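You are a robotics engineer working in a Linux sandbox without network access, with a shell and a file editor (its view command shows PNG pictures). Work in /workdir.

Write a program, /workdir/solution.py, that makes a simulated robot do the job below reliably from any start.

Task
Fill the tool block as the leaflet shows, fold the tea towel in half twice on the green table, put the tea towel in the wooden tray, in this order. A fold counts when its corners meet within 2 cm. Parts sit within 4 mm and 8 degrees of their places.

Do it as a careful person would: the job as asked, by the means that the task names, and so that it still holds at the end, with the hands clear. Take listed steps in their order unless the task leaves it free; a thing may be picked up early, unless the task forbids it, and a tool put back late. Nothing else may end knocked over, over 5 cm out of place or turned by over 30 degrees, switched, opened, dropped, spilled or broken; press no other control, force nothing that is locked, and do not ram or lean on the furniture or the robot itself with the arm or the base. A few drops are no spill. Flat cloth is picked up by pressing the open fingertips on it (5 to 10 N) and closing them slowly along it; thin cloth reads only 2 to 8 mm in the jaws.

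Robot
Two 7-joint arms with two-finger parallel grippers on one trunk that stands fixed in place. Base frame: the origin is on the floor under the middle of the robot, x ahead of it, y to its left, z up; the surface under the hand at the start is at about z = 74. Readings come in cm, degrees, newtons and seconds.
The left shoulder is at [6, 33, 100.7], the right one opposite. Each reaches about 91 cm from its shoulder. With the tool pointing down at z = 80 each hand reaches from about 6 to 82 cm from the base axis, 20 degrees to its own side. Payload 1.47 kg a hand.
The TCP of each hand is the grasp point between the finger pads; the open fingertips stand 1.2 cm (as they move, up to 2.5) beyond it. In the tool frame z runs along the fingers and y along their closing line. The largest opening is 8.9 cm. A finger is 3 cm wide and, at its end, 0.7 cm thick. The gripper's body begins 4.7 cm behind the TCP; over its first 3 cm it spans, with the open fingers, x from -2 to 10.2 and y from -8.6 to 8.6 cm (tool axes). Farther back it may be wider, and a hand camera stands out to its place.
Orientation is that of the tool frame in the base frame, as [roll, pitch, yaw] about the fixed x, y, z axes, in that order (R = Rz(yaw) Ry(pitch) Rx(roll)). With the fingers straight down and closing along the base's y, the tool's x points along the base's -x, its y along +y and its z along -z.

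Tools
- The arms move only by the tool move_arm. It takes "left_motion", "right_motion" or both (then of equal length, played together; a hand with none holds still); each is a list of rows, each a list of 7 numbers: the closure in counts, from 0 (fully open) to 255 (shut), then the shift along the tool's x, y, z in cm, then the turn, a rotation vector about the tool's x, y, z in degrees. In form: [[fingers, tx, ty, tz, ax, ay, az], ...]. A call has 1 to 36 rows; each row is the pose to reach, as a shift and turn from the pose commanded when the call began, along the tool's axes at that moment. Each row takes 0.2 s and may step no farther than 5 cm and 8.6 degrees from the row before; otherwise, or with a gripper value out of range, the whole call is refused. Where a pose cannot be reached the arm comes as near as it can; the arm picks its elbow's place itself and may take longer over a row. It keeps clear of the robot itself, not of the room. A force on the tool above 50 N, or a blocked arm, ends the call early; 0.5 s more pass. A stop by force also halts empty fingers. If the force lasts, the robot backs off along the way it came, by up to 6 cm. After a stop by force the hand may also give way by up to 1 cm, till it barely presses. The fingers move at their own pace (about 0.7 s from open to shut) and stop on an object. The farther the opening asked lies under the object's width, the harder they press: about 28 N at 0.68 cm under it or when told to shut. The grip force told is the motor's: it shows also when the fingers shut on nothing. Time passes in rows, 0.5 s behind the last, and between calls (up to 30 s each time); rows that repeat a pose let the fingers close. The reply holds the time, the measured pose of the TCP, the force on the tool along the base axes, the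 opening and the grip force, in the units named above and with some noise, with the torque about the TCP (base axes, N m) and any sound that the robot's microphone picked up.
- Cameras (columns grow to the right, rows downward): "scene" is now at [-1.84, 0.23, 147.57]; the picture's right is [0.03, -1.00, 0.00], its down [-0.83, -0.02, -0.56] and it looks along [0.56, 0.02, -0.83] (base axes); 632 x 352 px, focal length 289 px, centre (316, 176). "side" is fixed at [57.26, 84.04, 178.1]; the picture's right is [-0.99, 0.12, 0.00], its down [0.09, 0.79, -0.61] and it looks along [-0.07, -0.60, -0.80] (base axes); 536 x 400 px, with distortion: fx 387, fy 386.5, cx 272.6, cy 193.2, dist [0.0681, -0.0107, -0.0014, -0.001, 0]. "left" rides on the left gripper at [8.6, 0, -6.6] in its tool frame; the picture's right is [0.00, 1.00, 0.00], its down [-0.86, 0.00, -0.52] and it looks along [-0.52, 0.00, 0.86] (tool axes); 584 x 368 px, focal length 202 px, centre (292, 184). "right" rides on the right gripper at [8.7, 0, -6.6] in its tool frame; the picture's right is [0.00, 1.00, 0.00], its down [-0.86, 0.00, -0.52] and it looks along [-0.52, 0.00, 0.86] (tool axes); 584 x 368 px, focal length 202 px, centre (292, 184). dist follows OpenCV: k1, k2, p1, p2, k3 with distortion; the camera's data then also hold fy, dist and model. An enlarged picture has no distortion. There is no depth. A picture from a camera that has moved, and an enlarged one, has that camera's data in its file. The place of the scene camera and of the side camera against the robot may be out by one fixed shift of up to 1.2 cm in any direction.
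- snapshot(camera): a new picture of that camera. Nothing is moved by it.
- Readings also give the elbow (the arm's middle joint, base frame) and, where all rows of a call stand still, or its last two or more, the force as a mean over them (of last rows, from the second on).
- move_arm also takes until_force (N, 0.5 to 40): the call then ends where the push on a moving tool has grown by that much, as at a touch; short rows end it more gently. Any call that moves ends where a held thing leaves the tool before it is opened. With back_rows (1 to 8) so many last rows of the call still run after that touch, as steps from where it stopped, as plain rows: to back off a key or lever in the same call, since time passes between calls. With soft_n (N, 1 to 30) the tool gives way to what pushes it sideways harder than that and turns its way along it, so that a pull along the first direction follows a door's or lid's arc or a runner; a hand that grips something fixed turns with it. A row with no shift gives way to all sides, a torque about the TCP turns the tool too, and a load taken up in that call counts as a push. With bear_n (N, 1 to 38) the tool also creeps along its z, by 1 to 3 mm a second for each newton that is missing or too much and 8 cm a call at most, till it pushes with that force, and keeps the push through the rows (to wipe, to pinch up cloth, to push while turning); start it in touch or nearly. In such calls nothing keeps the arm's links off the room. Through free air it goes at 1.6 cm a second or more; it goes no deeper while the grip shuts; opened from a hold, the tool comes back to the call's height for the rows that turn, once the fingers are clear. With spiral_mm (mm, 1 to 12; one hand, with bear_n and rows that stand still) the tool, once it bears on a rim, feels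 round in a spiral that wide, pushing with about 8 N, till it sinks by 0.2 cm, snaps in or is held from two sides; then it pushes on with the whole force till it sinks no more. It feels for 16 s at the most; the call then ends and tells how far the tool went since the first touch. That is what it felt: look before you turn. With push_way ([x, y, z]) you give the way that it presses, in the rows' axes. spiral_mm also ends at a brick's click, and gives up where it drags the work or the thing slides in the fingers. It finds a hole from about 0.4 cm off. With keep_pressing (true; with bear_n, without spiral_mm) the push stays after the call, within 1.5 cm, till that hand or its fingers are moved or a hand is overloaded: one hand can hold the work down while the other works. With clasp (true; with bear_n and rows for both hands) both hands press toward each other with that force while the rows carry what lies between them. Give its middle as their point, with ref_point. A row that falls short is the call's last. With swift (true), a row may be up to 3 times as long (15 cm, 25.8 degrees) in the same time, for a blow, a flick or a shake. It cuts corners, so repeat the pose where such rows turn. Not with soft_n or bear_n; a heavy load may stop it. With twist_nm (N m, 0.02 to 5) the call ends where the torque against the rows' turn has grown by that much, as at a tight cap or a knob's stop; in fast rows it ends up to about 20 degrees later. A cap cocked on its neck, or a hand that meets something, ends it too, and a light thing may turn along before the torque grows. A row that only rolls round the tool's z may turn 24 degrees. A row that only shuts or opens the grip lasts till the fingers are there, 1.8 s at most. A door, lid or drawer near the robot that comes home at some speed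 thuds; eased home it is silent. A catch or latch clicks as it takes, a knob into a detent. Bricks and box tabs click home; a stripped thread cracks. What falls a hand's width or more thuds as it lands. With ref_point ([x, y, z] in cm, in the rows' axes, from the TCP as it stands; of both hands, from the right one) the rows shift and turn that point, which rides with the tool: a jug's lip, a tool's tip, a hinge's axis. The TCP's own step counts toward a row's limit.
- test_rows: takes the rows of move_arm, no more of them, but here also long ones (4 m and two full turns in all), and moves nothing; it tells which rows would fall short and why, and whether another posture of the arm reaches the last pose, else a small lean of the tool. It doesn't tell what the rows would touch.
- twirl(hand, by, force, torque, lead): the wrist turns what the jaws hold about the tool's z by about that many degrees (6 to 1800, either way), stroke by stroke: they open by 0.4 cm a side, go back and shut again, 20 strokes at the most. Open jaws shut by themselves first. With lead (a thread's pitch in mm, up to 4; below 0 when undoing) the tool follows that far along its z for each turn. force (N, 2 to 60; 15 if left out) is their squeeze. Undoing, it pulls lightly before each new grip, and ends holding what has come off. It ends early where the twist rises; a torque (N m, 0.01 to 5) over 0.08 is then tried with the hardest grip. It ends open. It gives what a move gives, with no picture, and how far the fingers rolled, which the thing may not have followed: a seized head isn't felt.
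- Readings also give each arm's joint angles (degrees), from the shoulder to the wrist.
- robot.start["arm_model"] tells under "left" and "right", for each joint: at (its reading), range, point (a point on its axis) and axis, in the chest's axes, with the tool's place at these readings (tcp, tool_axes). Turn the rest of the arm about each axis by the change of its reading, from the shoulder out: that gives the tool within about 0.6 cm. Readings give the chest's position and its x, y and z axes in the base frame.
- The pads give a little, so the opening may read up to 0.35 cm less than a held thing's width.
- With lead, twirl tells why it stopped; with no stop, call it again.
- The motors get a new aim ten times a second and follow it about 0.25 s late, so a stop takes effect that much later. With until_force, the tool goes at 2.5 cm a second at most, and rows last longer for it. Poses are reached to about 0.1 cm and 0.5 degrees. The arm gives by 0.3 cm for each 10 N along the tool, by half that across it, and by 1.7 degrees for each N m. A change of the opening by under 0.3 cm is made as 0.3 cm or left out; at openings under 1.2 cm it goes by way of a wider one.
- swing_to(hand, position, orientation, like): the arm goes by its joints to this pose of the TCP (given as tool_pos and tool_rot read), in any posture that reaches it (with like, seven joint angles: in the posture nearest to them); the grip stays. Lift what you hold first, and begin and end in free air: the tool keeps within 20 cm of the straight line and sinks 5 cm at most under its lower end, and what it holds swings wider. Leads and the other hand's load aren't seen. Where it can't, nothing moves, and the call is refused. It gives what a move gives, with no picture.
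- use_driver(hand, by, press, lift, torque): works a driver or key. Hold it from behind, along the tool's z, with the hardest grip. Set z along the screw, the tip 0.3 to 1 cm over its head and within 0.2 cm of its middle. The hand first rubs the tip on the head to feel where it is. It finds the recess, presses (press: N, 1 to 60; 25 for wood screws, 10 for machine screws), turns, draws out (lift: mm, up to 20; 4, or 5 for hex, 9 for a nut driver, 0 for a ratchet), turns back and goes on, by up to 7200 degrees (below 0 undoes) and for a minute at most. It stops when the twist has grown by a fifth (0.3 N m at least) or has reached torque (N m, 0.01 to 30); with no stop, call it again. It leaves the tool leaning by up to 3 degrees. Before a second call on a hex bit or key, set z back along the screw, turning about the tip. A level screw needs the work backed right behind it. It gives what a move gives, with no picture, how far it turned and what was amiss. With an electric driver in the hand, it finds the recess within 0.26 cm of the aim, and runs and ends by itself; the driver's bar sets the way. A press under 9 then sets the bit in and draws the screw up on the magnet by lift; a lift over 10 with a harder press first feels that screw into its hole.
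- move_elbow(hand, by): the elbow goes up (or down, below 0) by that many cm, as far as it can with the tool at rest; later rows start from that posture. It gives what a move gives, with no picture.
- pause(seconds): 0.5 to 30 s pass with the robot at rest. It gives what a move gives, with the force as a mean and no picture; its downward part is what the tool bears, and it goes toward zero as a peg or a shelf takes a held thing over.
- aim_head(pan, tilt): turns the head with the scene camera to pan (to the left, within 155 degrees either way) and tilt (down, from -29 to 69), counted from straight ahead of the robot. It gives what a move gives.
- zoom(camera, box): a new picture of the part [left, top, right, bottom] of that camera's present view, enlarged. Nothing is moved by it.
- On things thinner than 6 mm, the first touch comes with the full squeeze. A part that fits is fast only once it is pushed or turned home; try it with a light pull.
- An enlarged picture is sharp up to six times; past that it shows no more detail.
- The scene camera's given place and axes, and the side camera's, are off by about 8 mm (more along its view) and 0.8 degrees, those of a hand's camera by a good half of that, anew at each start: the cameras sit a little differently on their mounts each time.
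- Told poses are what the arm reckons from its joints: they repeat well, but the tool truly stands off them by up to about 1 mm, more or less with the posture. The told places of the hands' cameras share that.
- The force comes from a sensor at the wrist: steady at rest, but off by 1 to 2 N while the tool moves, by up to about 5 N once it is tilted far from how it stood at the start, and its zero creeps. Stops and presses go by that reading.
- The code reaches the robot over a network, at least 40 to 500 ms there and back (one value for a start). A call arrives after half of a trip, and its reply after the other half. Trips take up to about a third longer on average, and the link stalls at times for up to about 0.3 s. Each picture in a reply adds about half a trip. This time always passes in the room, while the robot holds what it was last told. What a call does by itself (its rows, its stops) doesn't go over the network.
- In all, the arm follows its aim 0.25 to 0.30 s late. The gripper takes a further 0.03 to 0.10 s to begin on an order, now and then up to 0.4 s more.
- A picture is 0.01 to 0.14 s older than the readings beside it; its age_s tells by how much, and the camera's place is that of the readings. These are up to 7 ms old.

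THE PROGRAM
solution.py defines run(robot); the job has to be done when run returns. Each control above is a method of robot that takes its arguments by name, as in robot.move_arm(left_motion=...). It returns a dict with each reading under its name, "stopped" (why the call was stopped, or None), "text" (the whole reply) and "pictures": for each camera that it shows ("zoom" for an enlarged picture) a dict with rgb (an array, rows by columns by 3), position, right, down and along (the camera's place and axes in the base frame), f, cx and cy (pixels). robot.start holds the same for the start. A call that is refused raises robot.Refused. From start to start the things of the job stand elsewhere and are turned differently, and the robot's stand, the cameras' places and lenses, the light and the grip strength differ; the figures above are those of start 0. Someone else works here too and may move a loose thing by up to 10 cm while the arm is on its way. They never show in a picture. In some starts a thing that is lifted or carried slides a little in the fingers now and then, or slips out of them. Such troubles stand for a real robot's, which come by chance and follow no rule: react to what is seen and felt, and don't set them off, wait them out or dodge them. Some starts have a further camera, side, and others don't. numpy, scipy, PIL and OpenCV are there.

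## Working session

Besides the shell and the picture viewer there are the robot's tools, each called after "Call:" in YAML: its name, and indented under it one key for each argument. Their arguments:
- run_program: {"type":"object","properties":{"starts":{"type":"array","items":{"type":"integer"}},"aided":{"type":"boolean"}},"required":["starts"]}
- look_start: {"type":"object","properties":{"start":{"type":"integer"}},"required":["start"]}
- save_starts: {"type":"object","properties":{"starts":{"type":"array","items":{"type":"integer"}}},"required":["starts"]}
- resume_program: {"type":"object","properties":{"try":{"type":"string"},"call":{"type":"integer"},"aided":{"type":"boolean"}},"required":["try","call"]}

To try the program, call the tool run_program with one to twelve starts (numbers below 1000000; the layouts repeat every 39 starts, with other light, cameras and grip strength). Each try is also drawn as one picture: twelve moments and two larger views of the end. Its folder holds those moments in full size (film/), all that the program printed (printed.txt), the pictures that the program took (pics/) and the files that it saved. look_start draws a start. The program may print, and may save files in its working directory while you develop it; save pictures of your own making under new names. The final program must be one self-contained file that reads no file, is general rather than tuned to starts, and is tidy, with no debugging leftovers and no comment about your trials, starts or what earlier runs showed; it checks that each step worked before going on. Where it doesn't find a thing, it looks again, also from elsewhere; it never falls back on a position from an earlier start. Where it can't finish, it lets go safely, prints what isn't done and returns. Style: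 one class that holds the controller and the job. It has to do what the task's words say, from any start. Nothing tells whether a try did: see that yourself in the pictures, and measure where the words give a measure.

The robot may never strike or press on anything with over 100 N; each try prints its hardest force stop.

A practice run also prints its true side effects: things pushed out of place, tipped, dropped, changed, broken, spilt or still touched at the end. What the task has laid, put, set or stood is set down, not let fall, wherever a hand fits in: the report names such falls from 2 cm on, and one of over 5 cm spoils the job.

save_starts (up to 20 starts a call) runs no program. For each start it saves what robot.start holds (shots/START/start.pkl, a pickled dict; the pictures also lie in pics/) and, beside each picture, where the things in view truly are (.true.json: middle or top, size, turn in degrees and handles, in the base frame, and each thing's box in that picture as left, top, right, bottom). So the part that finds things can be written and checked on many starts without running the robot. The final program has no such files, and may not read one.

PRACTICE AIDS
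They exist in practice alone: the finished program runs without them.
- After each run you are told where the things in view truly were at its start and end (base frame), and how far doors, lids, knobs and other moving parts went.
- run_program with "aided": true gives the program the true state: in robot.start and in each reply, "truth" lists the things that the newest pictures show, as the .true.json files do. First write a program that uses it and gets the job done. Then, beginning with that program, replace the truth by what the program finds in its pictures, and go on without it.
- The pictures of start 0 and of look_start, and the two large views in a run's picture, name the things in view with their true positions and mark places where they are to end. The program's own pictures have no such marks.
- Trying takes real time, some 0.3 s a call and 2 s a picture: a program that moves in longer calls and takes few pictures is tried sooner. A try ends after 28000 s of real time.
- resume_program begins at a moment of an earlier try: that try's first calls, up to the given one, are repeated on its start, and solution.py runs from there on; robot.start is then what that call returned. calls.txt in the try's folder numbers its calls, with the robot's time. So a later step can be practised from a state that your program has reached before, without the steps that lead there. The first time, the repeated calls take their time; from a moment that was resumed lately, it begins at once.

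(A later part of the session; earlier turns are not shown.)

View /workdir/view/a.png

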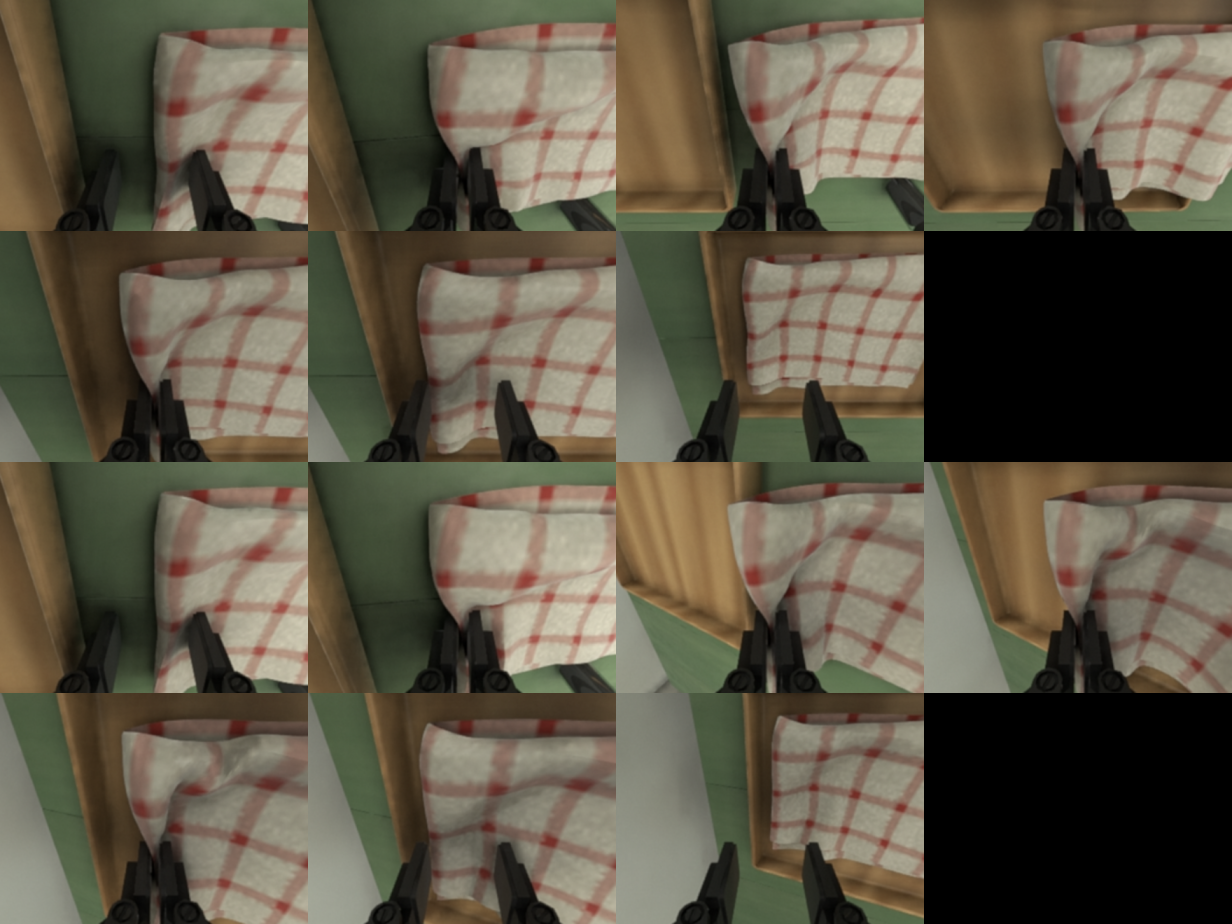

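```bash
cd /workdir && wc -l src/*.py && cat src/a_head.py && sed -n 1,200p src/d_arm.py
```

```text
    95 src/a_head.py
   326 src/b_geo.py
   396 src/c_find.py
   264 src/d_arm.py
  1023 src/e_job.py
     4 src/z_tail.py
  2108 total
"""Fill the tool block, fold the tea towel twice and lay it in the wooden tray.

Lengths are in cm and angles in degrees (joint angles in radians). Places are in the base frame,
unless they are said to be in the hand's frame or in a thing's own. A hand pose is a pair
(position, rotation matrix); the pose of a thing that stands on the table is (x, y, yaw).
"""
from collections import Counter
from functools import lru_cache, partial
from itertools import compress, cycle, islice, product
from types import SimpleNamespace as Record

import cv2
import numpy as np
from scipy import ndimage
from scipy.optimize import least_squares
from scipy.spatial.transform import Rotation

X, Y, Z = np.eye(3)
DOWN = np.diag([-1.0, 1.0, -1.0])
HANDS = ("left", "right")
OTHER = {"left": "right", "right": "left"}
FULL_OPENING = 8.9
LIFT = 2.5
LINK_RADIUS = 7.0
STRETCHED = np.radians(36)
TABLE = 74.0
TABLE_SIZE = (78.0, 118.0)

# The leaflet: each part goes into the hole with the ring of its own colour. First the tools,
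# handle down and flat heads in line with the row, then the vials, cap up.
TOOLS = {"red": "spade", "blue": "rake", "yellow": "tamper", "purple": "brush", "pink": "dibber"}
VIALS = {"grey": "gravel vial", "orange": "sand vial", "black": "charcoal vial",
         "white": "chalk vial", "brown": "bark vial"}
NAMES = {**TOOLS, **VIALS}
FLAT_HEADS = ("red", "blue", "purple")
TOOL = Record(radius=0.75, outline=0.77, length=15.2, handle=8.4, hole_depth=3.2, ring=1.385, row=2.65,
              grip=5.8, gap=0.13, slide=3.5, hover=5.0, release=1.3)
VIAL = Record(radius=1.5, length=6.0, filling=1.33, cap_radius=1.37, cap=1.2, hole_depth=1.6, ring=2.09, row=-1.75,
              grip=3.4, gap=0.45, slide=1.9, hover=5.5, release=0.55)
KIND = {**dict.fromkeys(TOOLS, TOOL), **dict.fromkeys(VIALS, VIAL)}
BLOCK_SIZE = np.array([24.0, 9.2, 4.0])
HOLES = {colour: np.array([4.7 * (i % 5 - 2), kind.row, BLOCK_SIZE[2]])
         for i, (colour, kind) in enumerate(KIND.items())}
LEAFLET_SIZE = np.array([19.3, 42.0, 26.5])
TRAY_SIZE = np.array([26.0, 20.0, 2.8])
TRAY_FLOOR = 0.5
TRAY_WALL = 0.8
TRAY_GRIP = np.array([0, 9.6, 1.7])
TOWEL_SIZE = np.array([40.3, 28.1])
FOLDED_SIZES = np.array([TOWEL_SIZE, (40.3, 14.4), (20.3, 14.6)])

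# Cloth is pinched by an edge. The inner fingertip pins it, so far in (bite), while the outer one
# comes along the table and turns the edge up. For each number of folds: the bite, the press (N),
# how high the inner fingertip then stands on the layers, and its share of the press (see load_share).
PINCHES = (Record(bite=4.0, press=7, step=0.0, share=None), Record(bite=4.0, press=7, step=0.21, share=0.5),
           Record(bite=3.0, press=7, step=0.33, share=0.3))
INSET = 6.0
RELEASE = 4.2
BERTH = 27.5

# Strokes that lay the turned-up edge flat again, best first: their reach and the hand's tilt.
STROKES = ((7, 0), (7, 15), (7, 30), (6.3, 30), (5.5, 30), (4, 30))

# The way over the tray's rim: shares of its length, and heights above the table.
CROSSING = ((0.03, 3), (0.12, 5.5), (0.65, 5.5), (0.9, 4.2), (1, 2.5))

# Places from which a hand looks over the table: x, y, height above the table and yaw.
VIEWPOINTS = (("left", 42, 32, 28, 10), ("right", 38, -28, 32, -5), ("left", 56, 8, 26, -5),
              ("right", 56, -18, 26, 0), ("left", 36, 4, 34, -10), ("left", 56, 46, 26, 25),
              ("right", 54, -36, 26, -30), ("right", 66, -8, 24, 5), ("left", 40, 20, 24, 90),
              ("right", 42, -8, 24, -90), ("left", 44, 40, 24, 170), ("right", 44, -20, 24, -170))

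# Colours, with the table's green as the white balance: hue (None for greys) and its tolerance,
# range of saturation, range of log brightness against the table nearby.
COLOURS = {
    "green": (-131, 30, (0.13, 0.6), (-1.2, 0.6)),
    "red": (-5, 15, (0.44, 3.0), (-1.8, 0.7)),
    "blue": (126, 22, (0.28, 3.0), (-1.8, 0.8)),
    "yellow": (-79, 9, (0.50, 3.0), (-1.0, 0.9)),
    "purple": (62, 19, (0.28, 3.0), (-1.8, 0.8)),
    "pink": (25, 15, (0.22, 0.9), (-0.9, 1.0)),
    "orange": (-61, 10, (0.50, 1.8), (-0.6, 0.8)),
    "brown": (-36, 18, (0.16, 0.9), (-1.4, 0.15)),
    "grey": (None, 0, (-1, 0.11), (-0.17, 0.47)),
    "white": (None, 0, (-1, 0.11), (0.47, 2.0)),
    "black": (None, 0, (-1, 0.16), (-4.0, -0.17)),
    "wood": (-55, 14, (0.24, 0.9), (-1.3, 0.7)),
    "paper": (None, 0, (-1, 0.15), (0.0, 2.0)),
    "stripe": (-6, 26, (0.08, 1.0), (-0.6, 1.0)),
}
NEUTRAL = np.array([0.19, 0.22], np.float32)

# Views from above share one grid over everything within reach: rows along x, columns along y.
CELL = 0.25
GRID = np.stack(np.meshgrid(np.arange(15, 115, CELL), np.arange(-85, 75, CELL), indexing="ij"), axis=-1)


# ------------------------------------------------------------------------------ arms and grasps

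def arm_chain(start, hand):
    model, chest = start["arm_model"][hand], np.array(start["chest position"])
    axes = unit(model["axis"])
    cross = np.array([np.cross(np.eye(3), axis) for axis in axes])
    return Record(rest=np.radians(model["at"]), limits=np.radians(model["range"]), axes=axes, cross=cross,
                  cross2=cross @ cross, points=model["point"] + chest, tcp=model["tcp"] + chest,
                  tool=np.transpose(model["tool_axes"]), side=1 if hand == "left" else -1)


def forward(arm, joints):
    """For each row of joint angles: the TCP, the hand's axes, and each joint's place and axis."""
    change = (joints - arm.rest)[..., None, None]
    turns = np.eye(3) + np.sin(change) * arm.cross + (1 - np.cos(change)) * arm.cross2
    rotation, shift, points, axes = np.tile(np.eye(3), (len(joints), 1, 1)), 0, [], []
    for k in range(7):
        points.append(rotation @ arm.points[k] + shift)
        axes.append(rotation @ arm.axes[k])
        rotation = rotation @ turns[:, k]
        shift = points[-1] - rotation @ arm.points[k]
    return rotation @ arm.tcp + shift, rotation @ arm.tool, np.stack(points, 1), np.stack(axes, 1)


def jacobian(tcp, points, axes):
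    """How each joint moves the hand: shift (in units of 30 cm) and turn."""
    return np.concatenate([np.cross(axes, tcp[:, None] - points) / 30, axes], axis=2)


def inverse(arm, joints, pose, rounds):
    """Each row of joint angles brought to the pose by the least change, and whether it got there."""
    free = np.ones_like(joints)
    for _ in range(rounds):
        tcp, rotation, points, axes = forward(arm, joints)
        spin = Rotation.from_matrix(pose[1] @ rotation.transpose(0, 2, 1)).as_rotvec()
        error = np.hstack([(pose[0] - tcp) / 30, spin])
        slopes = jacobian(tcp, points, axes) * free[..., None]
        step = slopes @ np.linalg.solve(slopes.transpose(0, 2, 1) @ slopes + 1e-4 * np.eye(6), error[..., None])
        wanted = joints + step[..., 0] * 0.4 / np.maximum(abs(step).max(axis=1), 0.4)
        joints = np.clip(wanted, *arm.limits.T)
        free *= joints == wanted
    return joints, np.linalg.norm(error, axis=1) < 0.01


def ease(arm, path):
    """How well a joint path keeps off the joints' limits, stretched poses and a low elbow."""
    tcp, _, points, axes = forward(arm, path)
    room = np.degrees(np.minimum(path - arm.limits[:, 0], arm.limits[:, 1] - path).min())
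    weakest = np.linalg.svd(jacobian(tcp, points, axes), compute_uv=False).min()
    return min(room, 25) / 2 + 150 * min(weakest, 0.3) + (points[:, 3, 2] - points[:, 0, 2]).min()


def follow(arm, joints, poses):
    """The joint paths along the poses, from those rows of joint angles that can follow them."""
    paths = joints[:, None]
    for pose in dense(poses, 3, 6)[1:]:
        joints, good = inverse(arm, paths[:, -1], pose, 5)
        good &= abs(joints - paths[:, -1]).max(axis=1) < 0.9
        good &= joints[:, 3] > np.minimum(STRETCHED, paths[:, -1, 3] - 0.01)
        paths = np.concatenate([paths, joints[:, None]], axis=1)[good]
        if not len(paths):
            break
    return paths


def postures(arm, poses):
    """Joint paths along the poses, elbow up, from many first postures."""
    way = -arm.side * np.radians(heading(poses[0][0] - arm.points[0]))
    seeds = np.array([(way - swivel, -0.3, swivel, 1.8, wrist, 1.3, roll) for swivel, wrist, roll in
                      product(np.radians(np.arange(-90, 91, 30)), (-0.8, 0.8), (-2.2, 0, 2.2))])
    joints, good = inverse(arm, seeds, poses[0], 25)
    good &= joints[:, 3] > STRETCHED
    return follow(arm, joints[good], poses) if good.any() else []


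def link_points(arm, joints):
    """Points along the arm from the shoulder to the wrist, for each row of joint angles."""
    _, rotation, points, axes = forward(arm, joints)
    forearm = points[:, 4] + axes[:, 4] * ((points[:, 3] - points[:, 4]) * axes[:, 4]).sum(axis=1, keepdims=True)
    wrist = [points[:, 6] - back * rotation[:, :, 2] for back in (9.7, 5.0)]
    corners = [points[:, 1], points[:, 2], points[:, 3], forearm, points[:, 4], *wrist]
    return np.concatenate([np.linspace(a, b, n + 1, axis=1)[:, 1:] for a, b, n in
                           zip(corners, corners[1:], (4, 1, 1, 6, 2, 1))], axis=1)


def dense(poses, step, degrees):
    return [poses[0]] + [pose for a, b in zip(poses, poses[1:]) for pose in between(a, b, step, degrees)]


def clearance(clouds, bodies, enough=3.0):
    """The least distance from the bodies of point clouds, an array of (clouds, points, 3)."""
    middles = clouds.mean(axis=1)
    sizes = np.linalg.norm(clouds - middles[:, None], axis=2).max(axis=1)
    centres, extents = np.array([body.centre for body in bodies]), [body.extent for body in bodies]
    gaps = (np.linalg.norm(middles[:, None] - centres, axis=2) - sizes[:, None]).min(axis=0) - extents
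    for body in compress(bodies, gaps < enough):
        near = distance_to(body, middles) - sizes < enough
        if near.any():
            enough = min(enough, distance_to(body, clouds[near]).min())
    return enough


def hand_clearance(poses, width, bodies, load=None):
    """How clear of the bodies the hand stays on its way through the poses, with a load if given."""
    pieces = hand_pieces(round(width, 1))
    groups = [np.vstack([pieces[k] for k in group]) for group in ((0, 1, 2, 6, 7, 8), (3, 4, 5, 9, 10, 11), (12, 13), (14, 15, 16))]
    if load is not None:
        groups.append(part_points(load.colour, load.foot, load.axis))
    positions, axes = map(np.array, zip(*dense(poses, 1.0, 4)))
    least = 3.0
    for points in groups:
        least = clearance(positions[:, None] + points @ axes.transpose(0, 2, 1), bodies, least)
    return least


def part_points(colour, foot, axis):
    kind = KIND[colour]
    rim = arc_outline(foot, frame_along(axis), kind.radius, np.arange(0, 360, 45))[0]
    return np.vstack([rim + s * axis for s in np.linspace(0, kind.length, 12)])


def grip_width(colour, own_axis):
    """How wide a part is between the fingers, given its axis in the hand's frame."""
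    return KIND[colour].length if abs(own_axis[1]) > 0.7 else 2 * KIND[colour].radius


def load_of(colour, pose, foot, axis):
    """A part as the hand at this pose holds it.

    Its foot and axis are in the hand's frame. At lean the hand holds it upright, which is of use
    only if it can_stand; with the axes level the hand holds it as it lay, pointing along x.
    """
    width = grip_width(colour, axis @ pose[1])
    endwise = width == KIND[colour].length
    own = unit(axis @ pose[1] * (Y if endwise else X + Z))
    lean = float(np.degrees(np.arctan2(-own[0], -own[2])))
    return Record(colour=colour, width=width, axis=own, foot=(foot - pose[0]) @ pose[1] * (X + Z) - own * Y * width / 2,
                  lean=lean, can_stand=not endwise and -25 < lean < 60, level=turn(Z, -heading(axis)) @ pose[1])


def pose_for(load, foot, axes):
    """The hand's pose that has the load's foot at this place."""
    return foot - axes @ load.foot, axes


def grasp_pose(colour, foot, axis, yaw, lean):
    """The hand's pose that takes a part: a standing one by its upper half, a lying one from the table up."""
    kind, axes = KIND[colour], hand_axes(yaw, lean)
    width = grip_width(colour, axis @ axes)
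    tip = foot + axis * (width / 2 if width == kind.length else kind.grip)
    if axis[2] < 0.7:
        tip[2] = TABLE + kind.gap + 1.6 * abs(np.sin(np.radians(lean)))
    return tip_pose(tip, axes, width)


def hover_pose(colour, grasp):
    """The pose above a grasp from which the part is looked at, high enough to show a vial's cap from above."""
    kind = KIND[colour]
    return shifted(grasp, (kind.hover + (kind is VIAL) * np.clip(8 * grasp[1][2, 2] + 7.5, 0, 2.5)) * Z)


def grasp_angles(colour, axis, outward):
    """The (yaw, lean) pairs that can take a part, likeliest first; outward is its heading from the shoulder."""
    if axis[2] > 0.7:
        pairs = product((0, -20, 20, -40, 40, -65, 65, -90, 90, -135, 135, 180), (0, 15, 30, 40, 48))
        return [(outward + aside, lean) for aside, lean in sorted(pairs, key=lambda p: abs(p[0]) + 1.5 * p[1])]
    pairs = [(0, -47), (0, -52), (0, -42), (0, -35), (0, 0), (0, -20), (180, 0)]
    if KIND[colour] is VIAL:
        pairs += [(0, 25), (0, 45), (180, 25), (180, 45), *product((90, -90), (0, 25, 45))]
    return [(heading(axis) + aside, lean) for aside, lean in pairs]


def tip_pose(tip, axes, opening=0.0):
    """The hand's pose that has the middle between its fingertips at this place."""
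    return tip - axes[:, 2] * fingertip(opening), axes


def pinch_pose(edge, opening, step):
    """The hand's pose at an edge of the cloth, with its inner fingertip so much higher than the outer."""
    gap = max(opening, 1.2)
    tilt = np.clip(np.arcsin(step / (gap + 0.7)), 0, 0.26)
    tip = edge.spot - edge.inward * gap / 2 + Z * (gap / 2 + 0.7) * np.sin(tilt)
    return tip_pose(tip, turn(np.cross(edge.inward, Z), np.degrees(tilt)) @ edge.axes, gap)


def cloth_edge(side, point, inward, folds):
    """An edge for the arm of this side to pinch: the inner fingertip's spot, the hand's axes and its opening."""
    bite = PINCHES[folds].bite
    return Record(spot=point + bite * inward, inward=inward, axes=hand_axes(heading(inward) - 90 * side),
                  bite=bite, opening=bite + 1.5)


def fold_way(start, end, height, drop, axes):
    """The arch on which pinched cloth is laid over from start to end, both on the table."""
    arch = ((0.05, 3), (0.25, 0.75 * height), (0.5, height), (0.72, 0.8 * height), (0.92, drop + 2), (1, drop))
    return [tip_pose(start + (end - start) * share + up * Z, axes) for share, up in arch]
```

```bash
cd /workdir && sed -n 715,1180p src/e_job.py
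```

```text
                    self.survey()
                if "block" in self.missing():
                    raise RuntimeError("the block isn't in sight")
                if hand and self.load[hand]:
                    colour = self.load[hand].colour
                    self.deliver(hand)
                elif self.loose_parts():
                    plan = self.next_plan()
                    colour = plan.colour
                    self.pick(plan)
                elif self.block_is_full():
                    return
            except self.troubles as trouble:
                print(f"Trying again: {trouble}.")
                self.failures[colour] += 1
                self.unfound = set()
                setbacks += 1
                if setbacks > 24:
                    break
        raise RuntimeError("the tool block isn't filled")

    # ------------------------------------------------------------------------------------ the towel

    def look_at_towel(self):
        """The corners of the towel, seen from above it; the tray is noted on the way."""
        self.park("left")
        self.set_opening("right", 0.0)
        for shift in ((0, 0, 0), (0, 0, 5), (-4, -10, 8), (6, 10, 8)):
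            x, y = self.where("towel")[:2]
            spot = np.array([max(x - 4, 33), np.clip(y + shift[1], self.where("right edge") + 25, 15), TABLE + 27])
            self.travel("right", (spot + np.multiply(shift, X + Z), hand_axes(0)))
            pic = self.picture("right")
            self.note_tray(pic)

            def allowed(points):
                return self.open_table(points, 0, ("block", "leaflet")) & self.before_leaflet(pic, points)

            self.remember("towel", *find_towel(pic, allowed), moved=True)
            in_tray = within_footprint(self.where("tray"), TRAY_SIZE, self.where("towel"))
            corners = towel_corners(pic, allowed, 1.3 if in_tray else 0.3)
            if corners is not None:
                return corners
        raise RuntimeError("the towel isn't in sight")

    def check_towel(self, corners):
        if not towel_lies_at(self.picture("right"), corners, 1.5 + 0.3 * self.failures["towel"]):
            raise RuntimeError("the towel isn't where it was seen")

    def load_share(self, hand, edge, rest):
        """How the fingertips share the press: from -1 (all on the outer one) to 1 (all on the inner)."""
        force, torque = self.wrench(hand) - rest
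        torque = 100 * torque - np.cross(self.pose(hand)[1][:, 2] * fingertip(edge.opening), force)
        return np.clip(torque @ np.cross(edge.inward, Z) / (max(force[2], 3) * edge.opening / 2), -1, 1)

    def wrench(self, hand):
        return np.array([self.reading[f"{hand}_ft_force"], self.reading[f"{hand}_ft_torque"]])

    def press_on(self, poses, force):
        """Presses the fingertips on the towel at these poses; gives how far they sank beyond them."""
        self.glide({hand: [shifted(pose, 0.6 * Z)] for hand, pose in poses.items()}, 2.0)
        self.send({hand: [self.pose(hand)] * 7 for hand in poses}, bear_n=force)
        sunk = {hand: self.pose(hand)[0] - pose[0] for hand, pose in poses.items()}
        if max(abs(shift[2]) for shift in sunk.values()) > 0.7:
            raise RuntimeError("the fingertips don't rest on the towel")
        return sunk

    def pinch(self, edges, onward, corners, folds):
        """Pinches all layers of the towel at an edge for each hand, in postures that can go onward."""
        way, step = PINCHES[folds], PINCHES[folds].step
        for hand, edge in edges.items():
            down = pinch_pose(edge, edge.opening, step)
            self.opening[hand] = edge.opening
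            self.travel(hand, shifted(down, 8 * Z), [down, *onward[hand]])
        self.check_towel(corners)
        rest = self.wrench("right")
        for tries_left in (2, 1, 0):
            sunk = self.press_on({hand: pinch_pose(edge, edge.opening, step) for hand, edge in edges.items()}, way.press)
            fault = self.load_share("right", edges["right"], rest) - way.share if folds else 0
            if not tries_left or abs(fault) < 0.4:
                break
            step += 0.13 * fault
        openings = np.r_[np.arange(edges["right"].opening - 0.4, 0, -0.4), 0, 0, 0]
        self.opening.update(dict.fromkeys(edges, openings))
        if self.send({hand: [shifted(pinch_pose(edge, opening, step), sunk[hand]) for opening in openings]
                      for hand, edge in edges.items()}, bear_n=way.press):
            self.send({hand: [self.pose(hand)] * 3 for hand in edges})
        if min(map(self.width, edges)) < 0.1:
            raise RuntimeError("the fingers took no cloth")

    def draw(self, ways, step=1.5):
        """Moves the pinched towel, which has to stay in the fingers."""
        stopped = self.glide(ways, step)
        if stopped or min(map(self.width, ways)) < 0.1:
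            raise RuntimeError(f"the towel didn't come along ({stopped or 'the fingers are empty'})")

    def release_cloth(self, hands, inward=None, drop=0.0):
        """Opens the fingers slowly, strokes the turned-up edge flat along inward, and lifts the hands."""
        self.opening.update(dict.fromkeys(hands, np.linspace(1.5, RELEASE, 5)))
        self.send({hand: [self.pose(hand)] * 5 for hand in hands})
        if inward is not None:
            bodies = self.obstacles("right", ["other arm"])[1:]
            for reach, tilt in STROKES:
                ways = {hand: stroke_way(self.pose(hand), inward, reach, drop, tilt) for hand in hands}
                if all(hand_clearance(way, RELEASE, bodies) > -0.3 for way in ways.values()):
                    break
            self.glide(ways, 0.7)
        self.lift_off(hands)

    def lift_off(self, hands):
        for _ in range(3):
            ways = {hand: [shifted(self.pose(hand), max(TABLE + 12 - self.pose(hand)[0][2], 1) * Z)] for hand in hands}
            if not self.glide(ways, 3.0):
                return

    def slide_towel(self, poses, corners):
        """The right hand presses its open fingertips on the towel and slides it through these poses on the table."""
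        self.opening["right"] = opening = FULL_OPENING - 0.5
        way = [tip_pose(place(pose, 0.2 * Z), hand_axes(pose[2] - 90), opening) for pose in poses]
        self.travel("right", shifted(way[0], 8 * Z), way)
        self.check_towel(corners)
        sunk = self.press_on({"right": way[0]}, 8)["right"]
        self.glide({"right": [shifted(pose, sunk) for pose in way[1:]]}, 1.2, bear_n=8)
        self.lift_off(["right"])

    def pull_for(self, corners):
        """How far the open towel is drawn away from the robot and the table's edge before it is folded."""
        near = corners[:, 0].min()
        return max(2.0, 30 - near, self.where("near edge") + 3.5 - near)

    def lack_of_room(self, corners, folds):
        """By how much the tray is in the way of the towel's right edge, once that is drawn off the table's edge."""
        near_right, far_right, _, near_left = corners
        leftward, pull = unit(near_left - near_right), 0 if folds else self.pull_for(corners)
        rim = outline_of(tray_corners(self.where("tray")), 0) - near_right
        along, gap = rim @ np.cross(leftward, Z), rim @ -leftward
        return np.max(0.8 - gap, where=(along > 0) & (along < norm(far_right - near_right) + pull), initial=0)

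    def draw_aside(self, corners, folds):
        """Slides the towel away from the tray by its left end."""
        near_right, _, far_left, near_left = corners
        leftward = unit(near_left - near_right)
        spots = [(near_left + far_left) / 2 + way * leftward for way in (-3, self.lack_of_room(corners, folds) - 2)]
        self.slide_towel([(*spot[:2], heading(leftward) - 90) for spot in spots], corners)

    def fold_lengthwise(self, corners):
        """Both hands draw the towel a little off the table's edge and lay its far edge on the near one."""
        near_right, far_right, far_left, near_left = corners
        leftward = unit(far_left + near_left - far_right - near_right)
        inward, half = np.cross(Z, leftward), TOWEL_SIZE / 2
        middle = (far_left + far_right) / 2 + inward * half[1]
        edges, ways, pull = {}, {}, self.pull_for(corners)
        for hand in ("right", "left"):
            side = self.arms[hand].side
            line = middle + side * leftward * (half[0] - INSET)
            edge = edges[hand] = cloth_edge(side, line - inward * half[1], inward, 0)
            start = edge.spot - inward * (pull + 0.5)
            end = line + inward * (half[1] - edge.bite - pull + 0.9 - 0.2 * side) - 0.5 * leftward
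            ways[hand] = [tip_pose(start + 0.8 * Z, edge.axes), *fold_way(start, end, 10, 1.2, edge.axes)]
        self.pinch(edges, {hand: [*way, shifted(way[-1], 7 * inward)] for hand, way in ways.items()}, corners, 0)
        self.draw({hand: way[:1] for hand, way in ways.items()}, 1.0)
        self.draw({hand: way[1:] for hand, way in ways.items()})
        self.release_cloth(HANDS, inward, 0.3)
        self.remember("towel", np.r_[(middle + inward * (half[1] / 2 - pull))[:2], heading(leftward)], 1, True)

    def fold_across(self, corners):
        """The right hand lays the left end of the once folded towel on its right end."""
        near_right, far_right, far_left, near_left = corners
        inward = unit(near_right - near_left)
        away = np.cross(Z, inward)
        edge = cloth_edge(-1, near_left + INSET * away, inward, 1)
        end = near_right + (INSET - 0.2) * away - (edge.bite - 0.3) * inward
        way = fold_way(edge.spot - 0.5 * inward, end, 15, 2.0, edge.axes)
        stroked = stroke_way(way[-1], inward, 7, 0.5, 0)[-1]
        self.pinch({"right": edge}, {"right": [*way, stroked, shifted(stroked, 8 * Z)]}, corners, 1)
        self.draw({"right": way})
        self.release_cloth(["right"], inward, 0.5)
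        self.spine = heading(-inward)
        self.remember("towel", np.r_[(corners.mean(axis=0) + 10 * inward)[:2], heading(inward)], 1, True)

    def move_tray(self, change):
        """The right hand takes the tray by a long wall and slides it, changing its pose by so much."""
        def way(tray):
            poses = np.linspace(tray, tray + change, 9)
            return [tip_pose(place(pose, TRAY_GRIP), hand_axes(pose[2]), TRAY_WALL) for pose in poses]

        self.opening["right"] = opening = TRAY_WALL + 1.8
        tray = self.tray_pose()
        self.travel("right", shifted(way(tray)[0], 10 * Z), way(tray))
        self.note_tray(self.picture("right"))
        if norm(way(self.tray_pose())[0][0] - way(tray)[0][0]) > 2:
            raise RuntimeError("the tray isn't where it was seen")
        tray = self.tray_pose()
        grip, *onward = way(tray)
        self.go("right", [shifted(grip, 2.5 * Z)], 3.0)
        self.go("right", [grip], 0.5, until_force=8)
        self.set_opening("right", 0.0)
        if abs(self.width("right") - TRAY_WALL) > 0.45:
            raise RuntimeError("the fingers missed the tray's wall")
        stopped = self.glide({"right": onward}, 1.0)
        position, axes = self.pose("right")
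        spin = wrap(heading(-axes[:, 0]) - tray[2])
        reached = np.r_[(position - turn(Z, tray[2] + spin) @ TRAY_GRIP)[:2], tray[2] + spin]
        self.tray_moved += reached - tray
        self.remember("tray", reached, 100, True)
        self.set_opening("right", opening)
        self.lift_off(["right"])
        if stopped:
            raise RuntimeError(f"the tray didn't come along ({stopped})")

    def tray_pose(self):
        """The tray's pose, with its y toward the long wall that faces left or, once it is turned, the robot."""
        x, y, yaw = self.where("tray")
        return np.array([x, y, wrap(yaw - 45, 180) + 45])

    def bring_to_berth(self, corners, pose, berth):
        """Slides the folded towel from its pose to its berth, turning it where it has room for that."""
        beside = berth + 3.5 * Y
        clear = pose + Y * max(beside[1] - pose[1], 0)
        self.slide_towel([pose, clear, (clear + beside) / 2, beside, berth], corners)
        self.spine = berth[2]
        self.remember("towel", berth, 1, True)

    def lay_in_tray(self, corners):
        """The next step toward the towel in the tray: the towel is drawn in by its second fold, which holds all
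        layers together. For that it is slid to the tray's left, and the tray is turned endwise to it."""
        pose, length = folded_pose(corners, self.spine)
        self.spine, tray = pose[2], self.tray_pose()
        station = np.array([tray[0], max(tray[1], self.where("right edge") + 19), 90])
        berth = station + (0, BERTH, -180)
        if not within_footprint(tray, TRAY_SIZE, outline_of(corners, -1)).any():
            if not is_near(pose, berth, (2.0, 1.3, 7)):
                return self.bring_to_berth(corners, pose, berth)
            if not is_near(tray, station, (1, 1.5, 5)):
                return self.move_tray(station - tray)
        middle = place(pose, X * length / 2)
        edge = cloth_edge(1, middle + Z * TRAY_FLOOR * within_footprint(tray, TRAY_SIZE, middle), turn(Z, pose[2]) @ -X, 2)
        self.pinch({"right": edge}, {"right": tray_way(edge, corners, tray)}, corners, 2)
        self.draw({"right": tray_way(edge, corners, tray)[:2]})
        self.note_tray(self.picture("right"))
        self.draw({"right": tray_way(edge, corners, self.tray_pose())[2:]})
        self.release_cloth(["right"])
        self.remember("towel", self.where("tray"), 1, True)

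    def put_towel_away(self):
        """Folds the towel twice and lays it in the tray, choosing each step by how the towel lies."""
        for _ in range(20):
            try:
                corners, slack = self.look_at_towel(), 0.5 * self.failures["towel"]
                folds = folds_of(corners, 2.2 + slack)
                if within_footprint(self.where("tray"), TRAY_SIZE, corners, 1.0).all():
                    if is_near(self.tray_moved, 0, (1.5, 1.5, 5)):
                        return
                    self.move_tray(-self.tray_moved)
                elif folds is None:
                    raise RuntimeError("the towel lies askew")
                elif folds < 2 and self.lack_of_room(corners, folds) > 0.5 + slack:
                    self.draw_aside(corners, folds)
                else:
                    (self.fold_lengthwise, self.fold_across, self.lay_in_tray)[folds](corners)
            except self.troubles as trouble:
                print(f"Trying again: {trouble}.")
                self.failures["towel"] += 1
                low = [hand for hand in HANDS if self.pose(hand)[0][2] < TABLE + 10]
                if low:
                    self.release_cloth(low)
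        raise RuntimeError("the tea towel isn't folded and in the tray")

    # ------------------------------------------------------------------------------- the whole job

    def look_round(self):
        scene = self.robot.start["pictures"]["scene"]
        self.note_edges(develop(scene, np.array(scene["position"]), np.zeros(6)), 6)
        for hand in HANDS:
            self.calibrate(hand)
        pictures = {hand: self.picture(hand, self.robot.start["pictures"][hand]) for hand in HANDS}
        for hand, pic in pictures.items():
            self.note_furniture(pic, hand)
        for pic in pictures.values():
            self.note_parts(pic)
        self.survey(4)

    def put_loads_down(self):
        """Sets down what the hands still hold, on a free spot if there is a way to one."""
        for hand in HANDS:
            try:
                if self.load[hand]:
                    self.load[hand].aside = True
                    self.deliver(hand)
            except self.troubles as trouble:
                print(f"Setting it down where it is: {trouble}.")
                if self.load[hand]:
                    self.set_down(hand, self.pose(hand)[0][2] - TABLE)

    def run(self):
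        steps = [("looking over the table", self.look_round), ("filling the tool block", self.fill_block),
                 ("folding the tea towel and laying it in the tray", self.put_towel_away)]
        try:
            while steps:
                steps[0][1]()
                steps.pop(0)
            print("The job is done.")
        except self.troubles as trouble:
            print(f"Giving up: {trouble}. Not done: {'; '.join(name for name, _ in steps)}.")
            try:
                self.put_loads_down()
                for hand in HANDS:
                    self.park(hand)
            except self.troubles as last:
                print(f"The hands stay where they are: {last}.")
```

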